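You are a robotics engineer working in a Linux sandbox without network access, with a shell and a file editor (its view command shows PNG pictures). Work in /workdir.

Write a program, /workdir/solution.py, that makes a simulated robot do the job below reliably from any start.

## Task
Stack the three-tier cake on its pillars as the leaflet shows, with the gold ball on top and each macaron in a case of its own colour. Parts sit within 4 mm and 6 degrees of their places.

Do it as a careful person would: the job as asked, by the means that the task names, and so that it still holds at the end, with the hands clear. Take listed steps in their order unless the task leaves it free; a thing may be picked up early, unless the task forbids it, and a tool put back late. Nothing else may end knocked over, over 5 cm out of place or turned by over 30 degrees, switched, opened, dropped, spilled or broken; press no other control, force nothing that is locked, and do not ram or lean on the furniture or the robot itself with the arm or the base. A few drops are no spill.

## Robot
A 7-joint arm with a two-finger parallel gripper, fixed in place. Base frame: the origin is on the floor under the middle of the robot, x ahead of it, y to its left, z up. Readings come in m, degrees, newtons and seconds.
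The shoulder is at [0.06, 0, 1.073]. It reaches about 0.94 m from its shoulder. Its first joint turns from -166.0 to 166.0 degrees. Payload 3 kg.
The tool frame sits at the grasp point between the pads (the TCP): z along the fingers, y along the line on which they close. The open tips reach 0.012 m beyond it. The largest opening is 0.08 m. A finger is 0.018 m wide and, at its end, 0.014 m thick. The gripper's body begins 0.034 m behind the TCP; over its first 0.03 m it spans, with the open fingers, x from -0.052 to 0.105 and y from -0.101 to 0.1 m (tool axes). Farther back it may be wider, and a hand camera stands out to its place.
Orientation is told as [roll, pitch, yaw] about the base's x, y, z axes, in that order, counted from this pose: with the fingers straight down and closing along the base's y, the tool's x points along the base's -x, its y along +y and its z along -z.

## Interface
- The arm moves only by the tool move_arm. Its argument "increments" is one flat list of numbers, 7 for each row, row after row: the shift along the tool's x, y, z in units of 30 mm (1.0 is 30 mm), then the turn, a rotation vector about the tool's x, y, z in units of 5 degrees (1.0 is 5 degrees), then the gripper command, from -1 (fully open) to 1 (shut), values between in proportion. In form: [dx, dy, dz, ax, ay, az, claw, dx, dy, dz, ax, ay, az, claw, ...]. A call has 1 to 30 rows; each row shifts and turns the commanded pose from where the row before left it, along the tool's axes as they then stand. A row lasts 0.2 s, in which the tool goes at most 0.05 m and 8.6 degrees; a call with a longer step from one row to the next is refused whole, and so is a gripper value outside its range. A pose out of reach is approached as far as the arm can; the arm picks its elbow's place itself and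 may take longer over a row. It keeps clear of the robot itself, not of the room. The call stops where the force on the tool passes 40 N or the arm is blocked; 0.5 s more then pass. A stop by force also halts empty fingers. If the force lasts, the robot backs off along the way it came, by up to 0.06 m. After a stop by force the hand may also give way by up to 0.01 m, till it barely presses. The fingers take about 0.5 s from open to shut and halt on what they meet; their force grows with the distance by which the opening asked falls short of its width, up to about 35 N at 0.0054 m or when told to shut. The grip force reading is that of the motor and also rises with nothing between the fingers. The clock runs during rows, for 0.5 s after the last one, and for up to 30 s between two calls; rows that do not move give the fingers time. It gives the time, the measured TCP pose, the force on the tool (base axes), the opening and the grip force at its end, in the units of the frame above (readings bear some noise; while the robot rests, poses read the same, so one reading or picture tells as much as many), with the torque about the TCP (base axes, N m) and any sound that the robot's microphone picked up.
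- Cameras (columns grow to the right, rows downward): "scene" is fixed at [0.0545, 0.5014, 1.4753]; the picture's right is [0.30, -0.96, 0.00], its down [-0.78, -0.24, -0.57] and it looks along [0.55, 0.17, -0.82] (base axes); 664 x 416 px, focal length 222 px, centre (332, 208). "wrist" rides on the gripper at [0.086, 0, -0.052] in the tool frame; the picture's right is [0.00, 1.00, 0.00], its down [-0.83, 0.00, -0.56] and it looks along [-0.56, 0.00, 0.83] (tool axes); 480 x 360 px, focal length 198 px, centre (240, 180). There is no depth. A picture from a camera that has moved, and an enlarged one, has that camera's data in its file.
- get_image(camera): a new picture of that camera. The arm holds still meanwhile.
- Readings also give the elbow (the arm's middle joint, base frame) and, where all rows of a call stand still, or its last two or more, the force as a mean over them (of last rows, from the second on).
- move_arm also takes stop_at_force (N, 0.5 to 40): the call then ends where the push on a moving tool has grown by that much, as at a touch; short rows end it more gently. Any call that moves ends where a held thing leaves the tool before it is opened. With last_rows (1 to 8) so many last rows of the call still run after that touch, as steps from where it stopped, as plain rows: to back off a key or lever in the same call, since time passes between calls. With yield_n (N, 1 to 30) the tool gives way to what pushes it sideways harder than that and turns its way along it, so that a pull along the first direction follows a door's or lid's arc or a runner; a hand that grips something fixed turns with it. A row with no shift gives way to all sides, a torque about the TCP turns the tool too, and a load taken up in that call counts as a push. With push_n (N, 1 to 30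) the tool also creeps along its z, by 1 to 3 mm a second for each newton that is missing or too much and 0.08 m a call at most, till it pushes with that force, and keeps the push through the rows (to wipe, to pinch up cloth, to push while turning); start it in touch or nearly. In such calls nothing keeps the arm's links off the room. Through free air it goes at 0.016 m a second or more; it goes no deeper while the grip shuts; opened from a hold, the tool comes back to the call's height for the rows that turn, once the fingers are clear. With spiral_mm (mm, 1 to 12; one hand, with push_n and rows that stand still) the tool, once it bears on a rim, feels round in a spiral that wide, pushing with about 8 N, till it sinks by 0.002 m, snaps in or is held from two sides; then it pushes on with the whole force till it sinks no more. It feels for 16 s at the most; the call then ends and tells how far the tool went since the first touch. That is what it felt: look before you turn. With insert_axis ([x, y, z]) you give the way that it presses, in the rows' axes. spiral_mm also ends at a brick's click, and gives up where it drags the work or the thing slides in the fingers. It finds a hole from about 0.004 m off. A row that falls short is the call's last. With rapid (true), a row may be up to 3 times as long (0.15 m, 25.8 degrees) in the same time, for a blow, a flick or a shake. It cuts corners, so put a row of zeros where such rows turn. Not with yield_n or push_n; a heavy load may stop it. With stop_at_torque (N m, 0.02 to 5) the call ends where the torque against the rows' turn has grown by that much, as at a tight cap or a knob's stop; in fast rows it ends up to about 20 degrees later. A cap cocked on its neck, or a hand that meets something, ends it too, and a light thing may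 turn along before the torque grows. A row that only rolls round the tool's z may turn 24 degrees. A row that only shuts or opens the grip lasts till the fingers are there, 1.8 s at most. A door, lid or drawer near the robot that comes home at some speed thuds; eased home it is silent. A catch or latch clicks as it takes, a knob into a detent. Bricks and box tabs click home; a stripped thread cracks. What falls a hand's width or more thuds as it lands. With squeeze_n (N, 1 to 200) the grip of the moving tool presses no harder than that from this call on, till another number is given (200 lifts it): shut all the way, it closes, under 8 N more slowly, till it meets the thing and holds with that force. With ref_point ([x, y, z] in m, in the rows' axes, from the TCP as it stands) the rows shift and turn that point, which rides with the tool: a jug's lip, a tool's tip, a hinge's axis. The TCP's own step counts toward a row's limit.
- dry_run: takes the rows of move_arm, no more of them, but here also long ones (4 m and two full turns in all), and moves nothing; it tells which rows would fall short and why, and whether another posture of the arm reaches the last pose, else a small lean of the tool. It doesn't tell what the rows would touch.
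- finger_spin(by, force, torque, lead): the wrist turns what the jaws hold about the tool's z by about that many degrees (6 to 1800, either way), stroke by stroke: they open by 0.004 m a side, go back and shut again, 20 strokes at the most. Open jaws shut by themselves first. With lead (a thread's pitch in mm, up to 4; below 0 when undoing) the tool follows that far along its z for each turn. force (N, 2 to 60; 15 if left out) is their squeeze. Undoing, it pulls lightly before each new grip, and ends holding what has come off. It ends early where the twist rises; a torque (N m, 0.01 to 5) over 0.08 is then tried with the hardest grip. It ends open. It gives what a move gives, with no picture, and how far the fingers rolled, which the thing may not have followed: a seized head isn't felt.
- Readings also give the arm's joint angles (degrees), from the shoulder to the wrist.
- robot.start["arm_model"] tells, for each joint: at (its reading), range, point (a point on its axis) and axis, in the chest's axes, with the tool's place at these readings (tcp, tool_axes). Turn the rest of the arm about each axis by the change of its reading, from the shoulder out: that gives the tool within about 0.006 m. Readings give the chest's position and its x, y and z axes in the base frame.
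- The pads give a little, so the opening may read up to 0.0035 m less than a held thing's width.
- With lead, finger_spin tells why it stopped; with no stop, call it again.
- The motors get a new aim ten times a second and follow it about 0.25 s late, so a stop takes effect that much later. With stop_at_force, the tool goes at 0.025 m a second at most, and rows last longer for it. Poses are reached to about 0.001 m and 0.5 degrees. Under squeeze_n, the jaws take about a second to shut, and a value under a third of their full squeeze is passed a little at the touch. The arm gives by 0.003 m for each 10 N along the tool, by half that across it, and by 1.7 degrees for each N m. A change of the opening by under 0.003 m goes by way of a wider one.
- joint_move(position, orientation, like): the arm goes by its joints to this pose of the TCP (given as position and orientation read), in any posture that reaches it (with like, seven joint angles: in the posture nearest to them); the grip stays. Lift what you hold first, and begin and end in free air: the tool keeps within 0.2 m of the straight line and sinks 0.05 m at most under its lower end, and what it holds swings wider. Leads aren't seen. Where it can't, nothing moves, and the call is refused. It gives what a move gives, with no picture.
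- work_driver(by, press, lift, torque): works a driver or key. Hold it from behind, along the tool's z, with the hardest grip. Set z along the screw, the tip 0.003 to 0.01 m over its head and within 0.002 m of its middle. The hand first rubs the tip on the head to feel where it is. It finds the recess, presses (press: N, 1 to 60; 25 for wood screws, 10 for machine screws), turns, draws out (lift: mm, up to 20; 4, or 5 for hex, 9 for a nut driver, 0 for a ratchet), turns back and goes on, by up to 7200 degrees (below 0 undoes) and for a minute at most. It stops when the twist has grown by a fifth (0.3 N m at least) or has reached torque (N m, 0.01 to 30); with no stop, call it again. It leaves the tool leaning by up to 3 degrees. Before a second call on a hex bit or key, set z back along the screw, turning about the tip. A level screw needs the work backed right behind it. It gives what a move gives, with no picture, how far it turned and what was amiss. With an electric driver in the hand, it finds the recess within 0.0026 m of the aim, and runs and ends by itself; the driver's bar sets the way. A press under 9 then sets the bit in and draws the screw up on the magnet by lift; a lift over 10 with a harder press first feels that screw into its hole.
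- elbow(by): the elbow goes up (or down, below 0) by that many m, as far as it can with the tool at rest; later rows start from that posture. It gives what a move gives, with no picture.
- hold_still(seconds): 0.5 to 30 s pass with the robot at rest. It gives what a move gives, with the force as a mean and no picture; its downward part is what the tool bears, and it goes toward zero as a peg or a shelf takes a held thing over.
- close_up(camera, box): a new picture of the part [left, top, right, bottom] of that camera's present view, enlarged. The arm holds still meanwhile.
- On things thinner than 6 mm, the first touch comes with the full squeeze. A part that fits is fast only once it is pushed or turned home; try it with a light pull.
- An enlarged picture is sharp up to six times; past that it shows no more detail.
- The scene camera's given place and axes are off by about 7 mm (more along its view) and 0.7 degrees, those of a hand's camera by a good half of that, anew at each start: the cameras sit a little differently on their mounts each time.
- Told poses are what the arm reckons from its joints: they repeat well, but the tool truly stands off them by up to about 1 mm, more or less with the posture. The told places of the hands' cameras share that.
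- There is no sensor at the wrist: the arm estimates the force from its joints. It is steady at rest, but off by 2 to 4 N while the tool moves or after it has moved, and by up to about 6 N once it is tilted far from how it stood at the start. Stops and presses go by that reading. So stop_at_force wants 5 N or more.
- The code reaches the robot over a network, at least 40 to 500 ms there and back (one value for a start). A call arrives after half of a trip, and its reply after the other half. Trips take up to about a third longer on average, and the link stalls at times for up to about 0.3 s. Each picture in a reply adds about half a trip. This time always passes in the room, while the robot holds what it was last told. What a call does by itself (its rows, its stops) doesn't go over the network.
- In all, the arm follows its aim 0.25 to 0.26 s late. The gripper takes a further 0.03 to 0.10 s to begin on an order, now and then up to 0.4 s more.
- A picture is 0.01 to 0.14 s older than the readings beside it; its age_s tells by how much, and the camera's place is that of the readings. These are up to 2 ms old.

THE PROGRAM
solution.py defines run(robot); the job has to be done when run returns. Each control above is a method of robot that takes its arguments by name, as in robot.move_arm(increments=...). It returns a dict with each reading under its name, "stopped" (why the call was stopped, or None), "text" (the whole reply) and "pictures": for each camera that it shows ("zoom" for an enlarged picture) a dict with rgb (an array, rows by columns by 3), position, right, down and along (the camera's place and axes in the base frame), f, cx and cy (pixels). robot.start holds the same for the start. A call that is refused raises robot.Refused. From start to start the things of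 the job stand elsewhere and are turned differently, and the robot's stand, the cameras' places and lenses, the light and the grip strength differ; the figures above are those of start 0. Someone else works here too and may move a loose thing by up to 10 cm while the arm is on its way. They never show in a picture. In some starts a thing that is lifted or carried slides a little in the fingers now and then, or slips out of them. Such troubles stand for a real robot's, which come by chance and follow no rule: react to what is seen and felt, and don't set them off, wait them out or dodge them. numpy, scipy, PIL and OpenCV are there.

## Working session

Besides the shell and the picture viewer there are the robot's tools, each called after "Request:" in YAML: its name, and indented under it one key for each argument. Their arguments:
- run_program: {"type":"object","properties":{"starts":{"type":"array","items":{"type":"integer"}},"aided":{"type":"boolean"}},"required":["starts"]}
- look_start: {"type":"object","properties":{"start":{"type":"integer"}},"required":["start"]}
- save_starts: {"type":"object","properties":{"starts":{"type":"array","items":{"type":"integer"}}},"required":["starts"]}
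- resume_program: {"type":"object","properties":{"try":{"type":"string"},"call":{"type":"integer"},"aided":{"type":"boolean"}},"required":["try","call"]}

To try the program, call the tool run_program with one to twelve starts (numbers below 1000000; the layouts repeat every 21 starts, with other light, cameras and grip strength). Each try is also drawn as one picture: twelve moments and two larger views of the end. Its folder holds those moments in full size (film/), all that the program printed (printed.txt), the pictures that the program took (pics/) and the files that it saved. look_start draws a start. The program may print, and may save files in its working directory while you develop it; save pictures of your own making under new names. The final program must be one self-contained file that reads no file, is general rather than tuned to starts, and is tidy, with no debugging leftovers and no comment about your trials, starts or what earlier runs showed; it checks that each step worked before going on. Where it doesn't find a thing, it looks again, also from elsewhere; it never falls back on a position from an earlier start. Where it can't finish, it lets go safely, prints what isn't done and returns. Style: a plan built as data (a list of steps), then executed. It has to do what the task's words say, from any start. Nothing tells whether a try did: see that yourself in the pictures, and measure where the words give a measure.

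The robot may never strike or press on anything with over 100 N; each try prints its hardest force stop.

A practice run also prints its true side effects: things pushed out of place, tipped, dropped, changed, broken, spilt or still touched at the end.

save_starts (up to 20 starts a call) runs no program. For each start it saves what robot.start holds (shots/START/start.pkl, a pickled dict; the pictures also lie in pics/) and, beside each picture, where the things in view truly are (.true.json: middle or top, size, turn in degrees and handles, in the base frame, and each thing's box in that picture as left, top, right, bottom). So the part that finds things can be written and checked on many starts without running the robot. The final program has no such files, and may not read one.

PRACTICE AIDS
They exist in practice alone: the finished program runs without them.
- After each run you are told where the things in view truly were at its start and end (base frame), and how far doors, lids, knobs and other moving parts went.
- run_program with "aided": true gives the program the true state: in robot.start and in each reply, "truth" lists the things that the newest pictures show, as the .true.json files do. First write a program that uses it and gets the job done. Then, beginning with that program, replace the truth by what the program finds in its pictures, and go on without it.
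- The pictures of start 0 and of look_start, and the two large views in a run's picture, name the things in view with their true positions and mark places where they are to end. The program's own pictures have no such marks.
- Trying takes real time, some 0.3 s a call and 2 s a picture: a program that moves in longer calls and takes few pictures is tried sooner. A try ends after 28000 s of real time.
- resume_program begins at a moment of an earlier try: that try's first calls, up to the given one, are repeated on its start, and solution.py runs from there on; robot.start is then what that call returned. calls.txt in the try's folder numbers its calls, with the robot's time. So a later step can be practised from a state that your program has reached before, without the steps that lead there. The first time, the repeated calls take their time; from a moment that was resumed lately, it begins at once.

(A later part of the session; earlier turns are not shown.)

View /tmp/m.png

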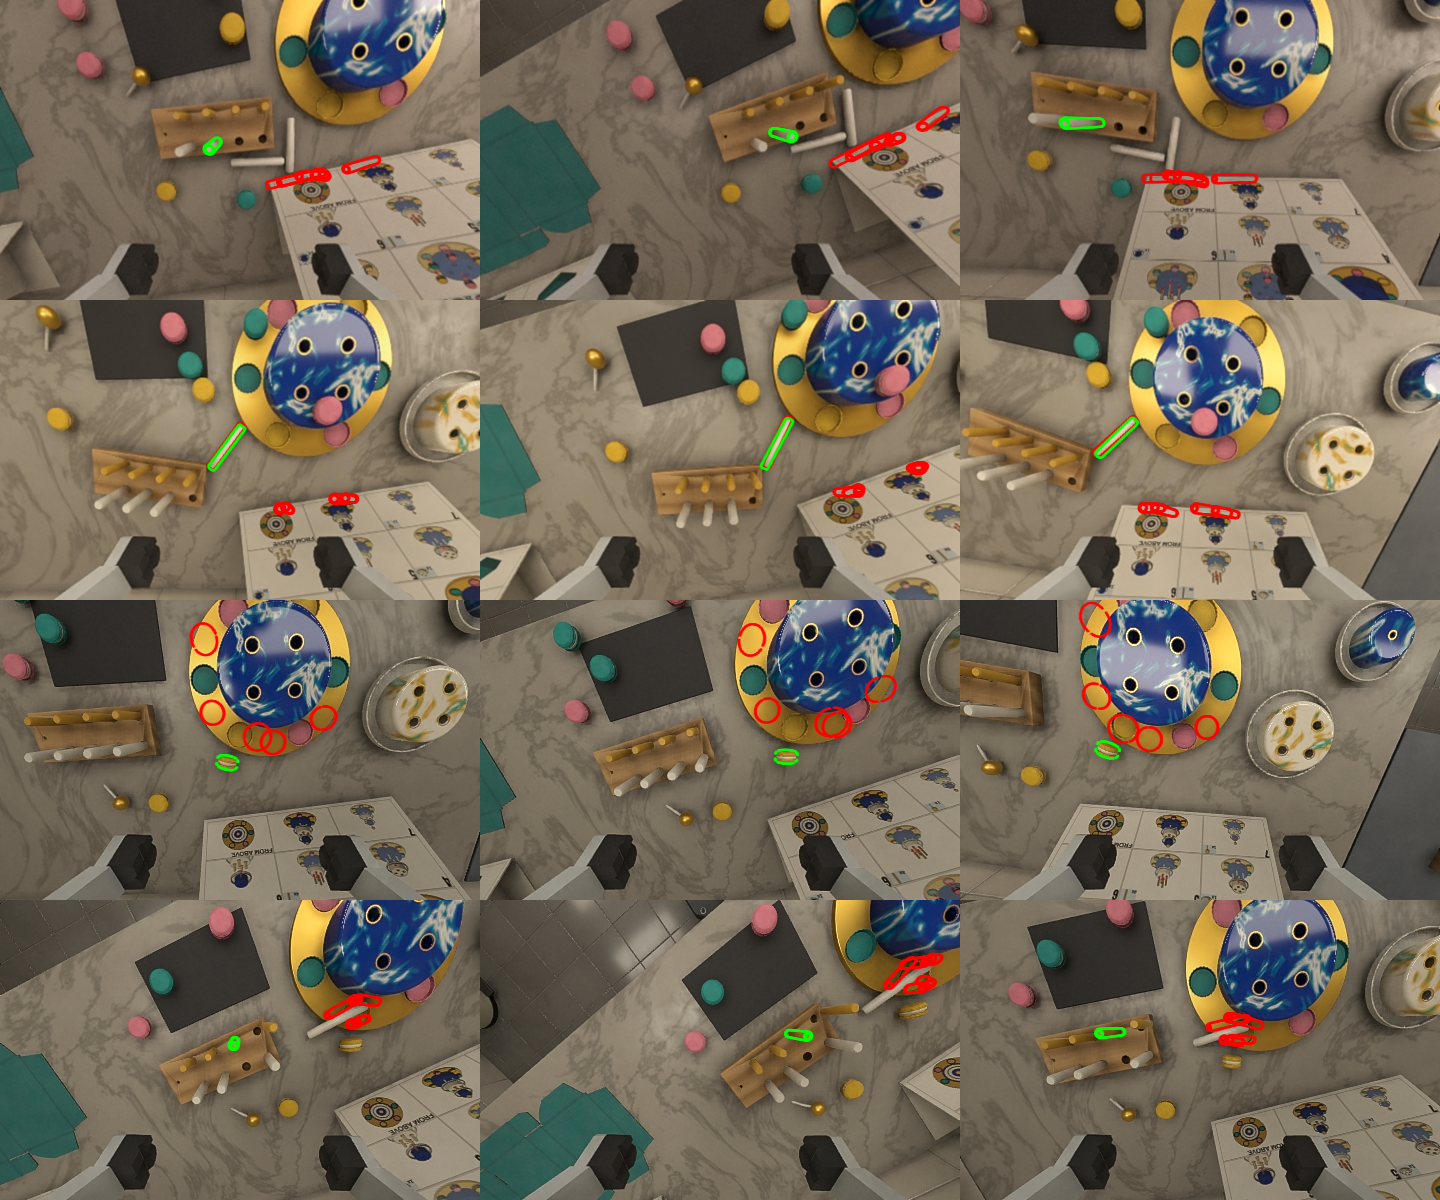

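```bash
cd /workdir && wc src/*.py && cat src/10_head.py src/15_solids.py src/20_vision.py
```

```text
  173   555  4682 src/10_head.py
   77   401  3501 src/15_solids.py
  337  1915 17170 src/20_vision.py
  312  1970 15490 src/25_models.py
  169   988  8731 src/30_motion.py
  242  1660 13281 src/40_find.py
  108   689  6181 src/50_scene.py
  126   838  7585 src/60_hand.py
  414  2198 21539 src/70_job.py
 1958 11214 98160 total
"""Stacks the three-tier cake in the leaflet's order.

The hand camera is calibrated on the bottom tier's sockets, every part is measured just before it is
gripped and again in the hand, and every placing is felt home and then checked in a picture.
Lengths are in metres, angles in degrees, and a part's origin is the middle of its underside.
"""
import itertools
from contextlib import suppress
from dataclasses import dataclass, replace
from functools import cached_property

import cv2
import numpy as np
from scipy.ndimage import gaussian_filter1d
from scipy.optimize import least_squares
from scipy.spatial.transform import Rotation

X, Y, Z = np.eye(3)

USUAL_COUNTER_HEIGHT = 0.74
SHOULDER = np.array([0.06, 0.0, 1.073])
FINGER_TIP, FULL_OPENING, CEILING = 0.012, 0.08, 1.13
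OVERHANG = 0.045


class Trouble(Exception):
    """An attempt at a step has failed."""


class NoWay(Trouble):
    """The arm can't get to a pose."""


class Slipped(Trouble):
    """The held part has left the fingers."""


# ---------------------------------------------------------------------------------------- geometry

def unit(v):
    return v / np.maximum(np.linalg.norm(v, axis=-1, keepdims=True), 1e-12)


def flat(v):
    return np.asarray(v) * [1.0, 1.0, 0.0]


def heading(angle):
    a = np.radians(angle)
    return np.stack([np.cos(a), np.sin(a), np.zeros_like(a)], axis=-1)


def bearing(v):
    return np.degrees(np.arctan2(v[..., 1], v[..., 0]))


def wrap(angle, period=360.0):
    return (angle + period / 2) % period - period / 2


def turn(axis, angle=1.0):
    return Rotation.from_rotvec(np.radians(angle) * np.asarray(axis, float)).as_matrix()


def turn_vector(R):
    return np.degrees(Rotation.from_matrix(R).as_rotvec())


def angle_between(a, b):
    return float(np.degrees(np.arccos(np.clip(unit(a) @ unit(b), -1.0, 1.0))))


def swing(a, b):
    """The smallest rotation that takes direction a to direction b."""
    return turn(unit(np.cross(a, b)), angle_between(a, b))


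def pointing(axis):
    """Axes with z along a direction and y level."""
    return turn(Z, bearing(axis)) @ turn(Y, angle_between(axis, Z))


FINGERS_DOWN = np.diag([-1.0, 1.0, -1.0])


def hand_axes(yaw, pitch=0.0):
    """Fingers down and turned by yaw; a positive pitch raises the camera's side."""
    return turn(Z, yaw) @ FINGERS_DOWN @ turn(Y, pitch)


class Pose:
    def __init__(self, p=(0.0, 0.0, 0.0), R=np.eye(3)):
        self.p, self.R = np.array(p, float), np.array(R, float)

    def __matmul__(self, other):
        return Pose(self.p + self.R @ other.p, self.R @ other.R)

    def __call__(self, points):
        return np.asarray(points) @ self.R.T + self.p

    @property
    def inverse(self):
        return Pose(-self.R.T @ self.p, self.R.T)

    @property
    def axis(self):
        return self.R[:, 2]

    @property
    def yaw(self):
        return float(bearing(swing(self.axis, Z) @ self.R[:, 0]))

    @property
    def lean(self):
        return angle_between(self.axis, Z)

    @property
    def unspun(self):
        """The same axis, with y level."""
        return Pose(self.p, pointing(self.axis))

    def shifted(self, shift):
        return Pose(self.p + shift, self.R)

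    def turned(self, R, pivot):
        return Pose(pivot + R @ (self.p - pivot), R @ self.R)

    def toward(self, other, share):
        return Pose(self.p + share * (other.p - self.p), self.R @ turn(turn_vector(self.R.T @ other.R), share))

    def gap(self, other):
        """Distance and angle to another pose."""
        return float(np.linalg.norm(other.p - self.p)), float(np.linalg.norm(turn_vector(self.R.T @ other.R)))


def upright(p, yaw=0.0):
    return Pose(p, turn(Z, yaw))


def spin(yaw):
    return upright(np.zeros(3), yaw)


def circle(radius, z=0.0, count=48):
    return radius * heading(np.arange(count) * 360.0 / count) + z * Z


def span(reach, step):
    return np.arange(-np.floor(reach / step), np.floor(reach / step) + 1) * step


def directions(count):
    """Directions spread evenly over the sphere, from straight up to straight down."""
    z = np.linspace(1, -1, count)[:, None]
    return np.sqrt(1 - z ** 2) * heading(137.508 * np.arange(count)) + z * Z


def apart(a, b):
    return float(np.linalg.norm(flat(a - b)))


def cheapest(costs, count):
    """The numbers of the lowest costs that are finite."""
    return [k for k in np.argsort(costs)[:count] if np.isfinite(costs[k])]


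CAMERA = Pose([0.086, 0.0, -0.052], np.array([[0, 1, 0], [-0.8274, 0, -0.5616], [-0.5616, 0, 0.8274]]).T)


def camera_at(position, axes):
    """The tool pose that puts the hand camera at a position."""
    return Pose(position - axes @ CAMERA.p, axes)


# ------------------------------------------------------------------------------------------ solids

def signed_distance(beyond):
    return np.sqrt(np.square(np.maximum(beyond, 0)).sum(axis=0)) + np.minimum(np.max(beyond, axis=0), 0)


class Drum:
    """A cylinder round a pose's upright, with rounded edges."""

    def __init__(self, pose, radius, bottom, top, rounding=0.0):
        self.centre, self.axis, self.rounding = pose((bottom + top) / 2 * Z), pose.axis, rounding
        self.radius, self.half = radius - rounding, (top - bottom) / 2 - rounding
        self.size = np.hypot(radius, (top - bottom) / 2)

    def distance(self, points):
        d = points - self.centre
        along = d @ self.axis
        out = np.sqrt(np.maximum(np.einsum("...k,...k", d, d) - along ** 2, 0))
        return signed_distance(np.array([out - self.radius, np.abs(along) - self.half])) - self.rounding


class Block:
    def __init__(self, pose, low, high):
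        self.centre, self.axes = pose(np.add(low, high) / 2), pose.R
        self.half = np.subtract(high, low) / 2
        self.size = np.linalg.norm(self.half)

    def distance(self, points):
        return signed_distance(np.moveaxis(np.abs((points - self.centre) @ self.axes) - self.half, -1, 0))


def clearance(points, solids, enough=0.06):
    """The least distance from the solids of each set of points (the last two axes), up to enough."""
    sets = points.reshape(-1, *points.shape[-2:])
    least = np.full(len(sets), enough)
    low, high = sets.min(axis=1), sets.max(axis=1)
    for solid in solids:
        near = np.linalg.norm(solid.centre - np.clip(solid.centre, low, high), axis=1) < solid.size + enough
        if near.any():
            least[near] = np.minimum(least[near], solid.distance(sets[near]).min(axis=1))
    return least.reshape(points.shape[:-2])


def hidden(points, eye, solids, margin=-0.0007):
    """Whether the line of sight to each point comes nearer than the margin to a solid."""
    shares = np.linspace(0.0, 0.95, 40) ** 1.6
    return clearance(points[:, None] + shares[:, None] * (eye - points)[:, None], solids, 0.01) < margin


def box_skin(xs, ys, zs, spacing):
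    axes = [np.linspace(lo, hi, max(2, int(np.ceil((hi - lo) / spacing)) + 1)) for lo, hi in (xs, ys, zs)]
    grid = np.array(list(itertools.product(*axes)))
    return grid[((grid == grid.min(axis=0)) | (grid == grid.max(axis=0))).any(axis=1)]


HAND_SKIN = np.vstack([
    box_skin((-0.019, 0.019), (-0.1, 0.1), (-0.046, -0.034), 0.0125),
    box_skin((-0.031, 0.031), (-0.103, 0.103), (-0.12, -0.075), 0.035),
    box_skin((-0.024, 0.024), (-0.102, 0.102), (-0.075, -0.06), 0.03),
    box_skin((-0.053, -0.028), (-0.016, 0.016), (-0.085, -0.044), 0.016),
    box_skin((0.072, 0.11), (-0.016, 0.016), (-0.083, -0.046), 0.019),
    box_skin((0.03, 0.072), (-0.006, 0.006), (-0.095, -0.07), 0.02),
    box_skin((-0.045, 0.045), (-0.1, 0.1), (-0.17, -0.12), 0.05),
])
FINGER_PROFILE = [(0.012, 0.0, 0.014), (0.003, 0.0, 0.014), (-0.006, 0.0, 0.014),
                  (-0.015, 0.011, 0.021), (-0.024, 0.01, 0.026), (-0.034, 0.01, 0.026)]


def finger_skin(opening):
    return np.array([(x, side * (opening / 2 + y), z) for z, inner, outer in FINGER_PROFILE
                     for y in (inner, outer) for x in (-0.009, 0.0, 0.009) for side in (-1, 1)])


def finger_solids(pose, opening):
    return [Block(pose @ spin(side), (-0.009, opening / 2, -0.034), (0.009, opening / 2 + 0.02, FINGER_TIP))
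            for side in (0, 180)]

# ------------------------------------------------------------------------------------------ vision

TINTS = {"pink": (-19.0, 0.12, 19.0), "teal": (182.0, 0.22, 22.0), "yellow": (48.0, 0.24, 13.0),
         "gold": (44.0, 0.24, 24.0), "blue": (232.0, 0.3, 30.0), "wood": (32.0, 0.11, 14.0)}
UNSEEN = 0.2


def slid_image(image, offset, border=cv2.BORDER_CONSTANT):
    """Gives each pixel the value found at an offset from it."""
    shift = np.float32([[1, 0, -offset[0]], [0, 1, -offset[1]]])
    return cv2.warpAffine(np.float32(image), shift, image.shape[1::-1], borderMode=border)


class Lens:
    """What is known of a camera beyond its told data: how it sits, and the counter's colour in it."""

    def __init__(self, white):
        self.mount, self.white = Pose(), np.array(white, np.float32)


class View:
    def __init__(self, picture, lens, opening=None):
        left, _, right = np.linalg.svd(np.column_stack([picture[k] for k in ("right", "down", "along")]))
        self.told, self.lens, self.opening = Pose(picture["position"], left @ right), lens, opening
        self.f, self.centre = picture["f"], np.array([picture["cx"], picture["cy"]]) - 0.5
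        self.rgb = np.asarray(picture["rgb"], np.float32)
        self.size = np.array(self.rgb.shape[1::-1])
        self.channels = {}

    @property
    def pose(self):
        return self.told @ self.lens.mount

    @property
    def tool(self):
        return self.told @ CAMERA.inverse

    def project(self, points):
        local = self.pose.inverse(points)
        return self.centre + self.f * local[..., :2] / np.maximum(local[..., 2:], 1e-3)

    def ray(self, pixels):
        xy = (np.asarray(pixels) - self.centre) / self.f
        return unit(np.concatenate([xy, np.ones_like(xy[..., :1])], axis=-1) @ self.pose.R.T)

    def pixel_size(self, point):
        return max(float(self.pose.inverse(point)[2]), 0.01) / self.f

    def channel(self, name):
        if name not in self.channels:
            self.channels[name] = self.work_out(name).astype(np.float32)
        return self.channels[name]

    def work_out(self, name):
        if name == "free":
            return self.clear_of_hand()
        if name[0] == "pattern":
            return self.pattern(name[1])
        colour = self.rgb / self.lens.white
        r, g, b = np.moveaxis(colour / (colour.sum(axis=2, keepdims=True) + 0.15), 2, 0)
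        if name == "light":
            return np.log(colour.mean(axis=2) + 0.12)
        if name == "warm":
            return (colour[..., 0] - colour[..., 2]) / 2
        if name == "colour":
            return np.dstack([self.channel("light"), 3 * (r - g), 3 * (g - b)])
        u, v = r - (g + b) / 2, 0.866 * (g - b)
        if name == "white":
            return np.clip(4 * self.channel("light") + 0.4, 0, 1) * np.exp(-(np.hypot(u, v) / 0.08) ** 4)
        hue, fullness, spread = TINTS[name]
        off = wrap(np.degrees(np.arctan2(v, u)) - hue) / spread
        share = np.hypot(u, v) / fullness
        return np.minimum(share, 1.0) * np.exp(-off ** 4 - (share / 2.8) ** 8)

    def pattern(self, blur):
        """The picture's detail at one scale, with the lighting evened out."""
        def smooth(image, sigma):
            free = self.channel("free")
            return cv2.GaussianBlur(image * free[..., None], (0, 0), sigma) / (cv2.GaussianBlur(free, (0, 0), sigma)[..., None] + 1e-3)

        detail = smooth(self.channel("colour"), blur) - smooth(self.channel("colour"), 4 * blur)
        return detail / np.sqrt(smooth(detail ** 2, 6 * blur) + np.square([0.03, 0.012, 0.012]))

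    def standing_out(self, width, slim):
        """How much bars or patches of a width in pixels differ from what lies on both sides of them."""
        colour, contrasts = cv2.GaussianBlur(self.channel("colour"), (0, 0), width / 7), []
        for way in circle(0.8 * width, 0.0, 16)[:8]:
            a, b = (colour - slid_image(colour, side * way, cv2.BORDER_REPLICATE) for side in (-1, 1))
            contrasts.append(np.sqrt(np.maximum(np.sum(a * b, axis=2), 0)))
        return np.tanh(np.sort(contrasts, axis=0)[-1 if slim else 2] / 0.25)

    def clear_of_hand(self):
        mask = np.ones(self.rgb.shape[:2], np.uint8)
        if self.opening is not None:
            pieces = [[(x, side * (self.opening / 2 + y), z) for x in (-0.011, 0.011) for z, inner, outer in pair
                       for y in (inner + 0.0005, outer + 0.0015)]
                      for pair in zip(FINGER_PROFILE, FINGER_PROFILE[1:]) for side in (-1, 1)]
            pieces.append(list(itertools.product((-0.02, 0.021), (-0.1, 0.1), (-0.033, -0.06))))
            for piece in pieces:
                cv2.fillConvexPoly(mask, cv2.convexHull(np.int32(self.project(self.tool(piece)))), 0)
        return mask

    def sample(self, name, pixels, border=cv2.BORDER_REPLICATE):
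        grid = np.float32(pixels).reshape(len(pixels), -1, 2)
        values = cv2.remap(self.channel(name), grid, None, cv2.INTER_LINEAR, borderMode=border)
        return values.reshape(pixels.shape[:-1] + values.shape[2:])

    def shows(self, pixels):
        return self.sample("free", pixels, cv2.BORDER_CONSTANT) > 0.99


class Map:
    """A level grid on which pictures are laid out as seen from straight above."""

    def __init__(self, centre, half, step):
        self.step = step
        ticks = np.arange(-half, half + step / 2, step)
        self.points = np.dstack([*np.meshgrid(ticks, ticks), np.zeros((len(ticks),) * 2)]) + centre

    def draw(self, view, channel):
        """A channel of a view, and where the view shows the grid at all."""
        pixels = view.project(self.points)
        return view.sample(channel, pixels), view.shows(pixels).astype(np.float32)

    def ring(self, inner, outer):
        """A kernel that averages over a ring."""
        reach = int(outer / self.step) + 2
        r = np.hypot(*np.mgrid[-reach:reach + 1, -reach:reach + 1]) * self.step
        kernel = np.clip(np.minimum(r - inner if inner else 1.0, outer - r) / self.step + 0.5, 0, 1)
        return np.float32(kernel / kernel.sum())

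    def mean(self, image, inner, outer):
        return cv2.filter2D(np.float32(image), -1, self.ring(inner, outer), borderType=cv2.BORDER_CONSTANT)

    def bar(self, image, yaw, length, width):
        """Averages over a rectangle."""
        ticks = span(np.hypot(length, width) / 2 + self.step, self.step)
        along, across, _ = np.moveaxis(np.abs(np.dstack(np.meshgrid(ticks, ticks, [0.0])) @ turn(Z, yaw)), 2, 0)
        kernel = np.clip(np.minimum(length / 2 - along, width / 2 - across) / self.step + 0.5, 0, 1)
        return cv2.filter2D(np.float32(image), -1, np.float32(kernel / kernel.sum()), borderType=cv2.BORDER_CONSTANT)

    def peaks(self, scores, least, spacing, most):
        """The best places in a stack of scores, each with the number of its layer."""
        score, found = np.max(scores, axis=0), []
        while len(found) < most and score.max() > least:
            row, column = np.unravel_index(score.argmax(), score.shape)
            found.append((self.points[row, column], int(np.argmax([layer[row, column] for layer in scores]))))
            cv2.circle(score, (int(column), int(row)), int(spacing / self.step), -1.0, -1)
        return found


@dataclass
class Edge:
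    """Points of a model's edge in one view; the channel falls along the normals, or is colour and just changes."""
    view: View
    points: np.ndarray
    normals: np.ndarray
    channel: str

    def where(self, keep):
        return Edge(self.view, self.points[keep], self.normals[keep], self.channel)


def revolved(profile, count=60):
    return np.vstack([circle(radius, z, count) for radius, z in profile])


def outline_edge(view, pose, body, channel, count=90):
    """The outline of a convex body."""
    pixels = view.project(pose(body))
    order = cv2.convexHull(np.float32(pixels), returnPoints=False)[:, 0]
    order = np.append(order, order[0])
    sides = np.diff(pixels[order], axis=0)
    marks = np.concatenate([[0.0], np.cumsum(np.linalg.norm(sides, axis=1))])
    places = (np.arange(count) + 0.5) / count * marks[-1]
    points = np.column_stack([np.interp(places, marks, body[order, k]) for k in range(3)])
    return Edge(view, points, unit(sides[np.searchsorted(marks, places) - 1][:, ::-1] * [1, -1]), channel)


def circle_edge(view, pose, centre, radius, channel, falls=1, count=48):
    """A circle round a model's upright; the channel falls outward (1) or inward (-1)."""
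    out = circle(1.0, 0.0, count)
    points = centre + radius * out
    pixels = view.project(pose(points))
    normals = unit((view.project(pose(points + 1e-4 * np.cross(Z, out))) - pixels)[:, ::-1] * [1, -1])
    sign = np.sign(np.sum(normals * (view.project(pose(points + 1e-4 * out)) - pixels), axis=1))
    return Edge(view, points, falls * sign[:, None] * normals, channel)


def step_across(edge, pixels, gap):
    """How strongly the picture changes across an edge, for any number of placings of it."""
    before, after = (edge.view.sample(edge.channel, pixels + side * gap * edge.normals) for side in (-1, 1))
    return np.linalg.norm(before - after, axis=-1) if edge.channel == "colour" else before - after


def trace(edge, pose, reach):
    """Looks across an edge for where the picture has it: the pixels found and their weights."""
    view, size = edge.view, edge.view.pixel_size(pose(edge.points).mean(axis=0))
    pixels = view.project(pose(edge.points))
    span = max(reach / size, 2.5)
    ticks = np.arange(-int(2 * span) - 6, int(2 * span) + 7) / 2
    lines = pixels[:, None] + ticks[:, None] * edge.normals[:, None]
    along = (edge.normals[:, ::-1] * [1, -1])[:, None]
    profile = sum(view.sample(edge.channel, lines + k * along) for k in (-2, -1, 0, 1, 2)) / 5
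    slope = -2 * gaussian_filter1d(profile, 2.4, axis=1, order=1, mode="nearest")
    slope = np.linalg.norm(slope, axis=2) if edge.channel == "colour" else slope
    peaked = (slope >= np.roll(slope, 1, axis=1)) & (slope >= np.roll(slope, -1, axis=1)) & (np.abs(ticks) <= span)
    worth = np.sqrt(np.maximum(slope, 0)) * np.exp(-0.5 * (ticks / span) ** 2) * peaked
    best, rows = np.clip(worth.argmax(axis=1), 1, len(ticks) - 2), np.arange(len(pixels))
    a, b, c = (slope[rows, best + k] for k in (-1, 0, 1))
    offsets = ticks[best] + np.clip(0.25 * (a - c) / np.minimum(a - 2 * b + c, -1e-9), -0.25, 0.25)
    found = pixels + offsets[:, None] * edge.normals
    weights = np.clip((b - 0.004) / 0.03, 0, 1) * (worth.max(axis=1) > 0) * view.shows(found)
    return found, weights, size


def misses(pose, traces):
    """Weighted distances, in millimetres, between a model's edges and those traced."""
    return np.concatenate([1e3 * size * np.sqrt(weights)
                           * np.sum((edge.view.project(pose(edge.points)) - found) * edge.normals, axis=1)
                           for edge, (found, weights, size) in traces])


class Gauge:
    """Measures a shape's pose in some views, leaving out what the given solids or the shape itself hide.

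    Changes of pose are shifts (mm) and turns (degrees) along a frame's axes, about a pivot on the shape.
    """

    def __init__(self, shape, views, solids=(), frame=np.eye(3), pivot=None):
        self.shape, self.views, self.solids, self.frame = shape, views, list(solids), frame
        self.pivot = shape.middle if pivot is None else pivot

    def changed(self, pose, change):
        return pose.turned(turn(self.frame @ change[3:]), pose(self.pivot)).shifted(self.frame @ change[:3] / 1e3)

    def edges(self, pose):
        solids, edges = self.solids + self.shape.solids(pose), []
        for edge in (edge for view in self.views for edge in self.shape.edges(view, pose) if len(edge.points)):
            points = pose(edge.points)
            edges.append(edge.where(edge.view.shows(edge.view.project(points)) & ~hidden(points, edge.view.pose.p, solids)))
        return [edge for edge in edges if len(edge.points)]

    def contrast(self, pose, gap=0.0015):
        return sum(np.tanh(step_across(edge, edge.view.project(pose(edge.points)),
                                       max(gap / edge.view.pixel_size(pose.p), 1.0)) / 0.35).sum() for edge in self.edges(pose))

    def placings(self, pose, points, changes):
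        """Where points of the shape come to lie after each of many changes."""
        turns = Rotation.from_rotvec(np.radians(changes[:, 3:] @ self.frame.T)).as_matrix()
        pivot = pose(self.pivot)
        return (pose(points) - pivot) @ turns.transpose(0, 2, 1) + (pivot + changes[:, :3] @ self.frame.T / 1e3)[:, None]

    def best(self, guess, changes, gap):
        """The change at which the edges meet the most contrast."""
        score = np.zeros(len(changes))
        for edge in self.edges(guess):
            edge = edge.where(slice(None, None, 2))
            pixels = edge.view.project(self.placings(guess, edge.points, changes))
            steps = step_across(edge, pixels, max(gap / edge.view.pixel_size(guess(self.shape.middle)), 1.0))
            score += np.sum(np.tanh(steps / 0.35) * edge.view.shows(pixels), axis=1)
        return changes[score.argmax()]

    def search(self, guess, ranges, gap):
        return self.best(guess, np.array(list(itertools.product(*ranges)), float), gap)

    def hunt(self, guess, spread, gaps=(0.003, 0.002, 0.0012), trials=2000):
        """The pose near a guess that ever finer random trials lead to."""
        for k, gap in enumerate(gaps):
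            changes = np.vstack([np.zeros(6), np.random.default_rng(k).normal(size=(trials, 6)) * spread / 2 ** k])
            guess = self.changed(guess, self.best(guess, changes, gap))
        return guess

    def fit(self, guess, spread, reaches=(0.003, 0.0015, 0.0008), start=np.zeros(6)):
        """The pose that fits best and the share of its edges found; spread is the doubt in the guess."""
        spread, change = np.array(spread, float), np.array(start, float)
        free = spread > 0

        def pose_of(values):
            change[free] = values
            return self.changed(guess, change)

        pose = pose_of(change[free])
        for reach in reaches:
            traces = [(edge, trace(edge, pose, reach)) for edge in self.edges(pose)]
            if sum(len(edge.points) for edge, _ in traces) < 20:
                return pose, 0.0
            near = 1e3 * max(0.25 * reach, 0.5 * min(size for _, (_, _, size) in traces))

            def residuals(values):
                d = misses(pose_of(values), traces) / near
                return np.concatenate([0.6 * np.sign(d) * np.sqrt(np.log1p(d * d)), values / spread[free]])

            pose = pose_of(least_squares(residuals, change[free], max_nfev=12).x)
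        met = [(weights > 0.15) & (np.abs(misses(pose, [(edge, (found, 1.0, size))])) < max(1e3 * size, 0.7))
               for edge, (found, weights, size) in traces]
        return pose, float(np.concatenate(met).mean())


class Portrait:
    """A tier's marbling and rim in a view in which its pose is known; later views are measured against it."""

    def __init__(self, view, tier, pose):
        points, normals = tier.surface
        facing = np.sum(normals * unit(pose.inverse(view.pose.p) - points), axis=1) > 0.25
        points = points[facing & view.shows(view.project(pose(points)))]
        self.points = points[~hidden(pose(points), view.pose.p, tier.solids(pose))]
        self.view, self.pixels = view, view.project(pose(self.points))

    def fit(self, gauge, guess):
        """The pose at which the gauge's view is most like the portrait, and the likeness."""
        view, changes = gauge.views[0], np.array(list(itertools.product(*gauge.shape.slides)), float)
        pixels = view.project(gauge.placings(guess, self.points[::11], changes))
        seen = (view.sample(("pattern", 6), pixels) * view.shows(pixels)[..., None]).reshape(len(changes), -1)
        score = unit(seen) @ self.view.sample(("pattern", 6), self.pixels[::11]).ravel()
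        starts = [guess] + [gauge.changed(guess, change) for change in changes[np.argsort(-score)[:3]]]
        return max((self.refine(gauge, pose) for pose in starts), key=lambda found: found[1])

    def refine(self, gauge, pose):
        view = gauge.views[0]
        for blur in (5.0, 2.5, 1.3):
            shown = view.shows(view.project(pose(self.points)))
            if shown.mean() < 0.4:
                return pose, 0.0
            wanted = self.view.sample(("pattern", blur), self.pixels[shown]).ravel()

            def seen(changes):
                pixels = view.project(gauge.placings(pose, self.points[shown], changes))
                return view.sample(("pattern", blur), pixels).reshape(len(changes), -1)

            def slopes(change):
                return (seen(change + 0.05 * blur * np.eye(6)) - seen(change - 0.05 * blur * np.eye(6))).T / (0.1 * blur)

            change = least_squares(lambda v: seen(v[None])[0] - wanted, np.zeros(6), slopes, loss="soft_l1", f_scale=0.5, max_nfev=9).x
            pose, likeness = gauge.changed(pose, change), float(unit(seen(change[None])[0]) @ unit(wanted))
        return pose, likeness
```

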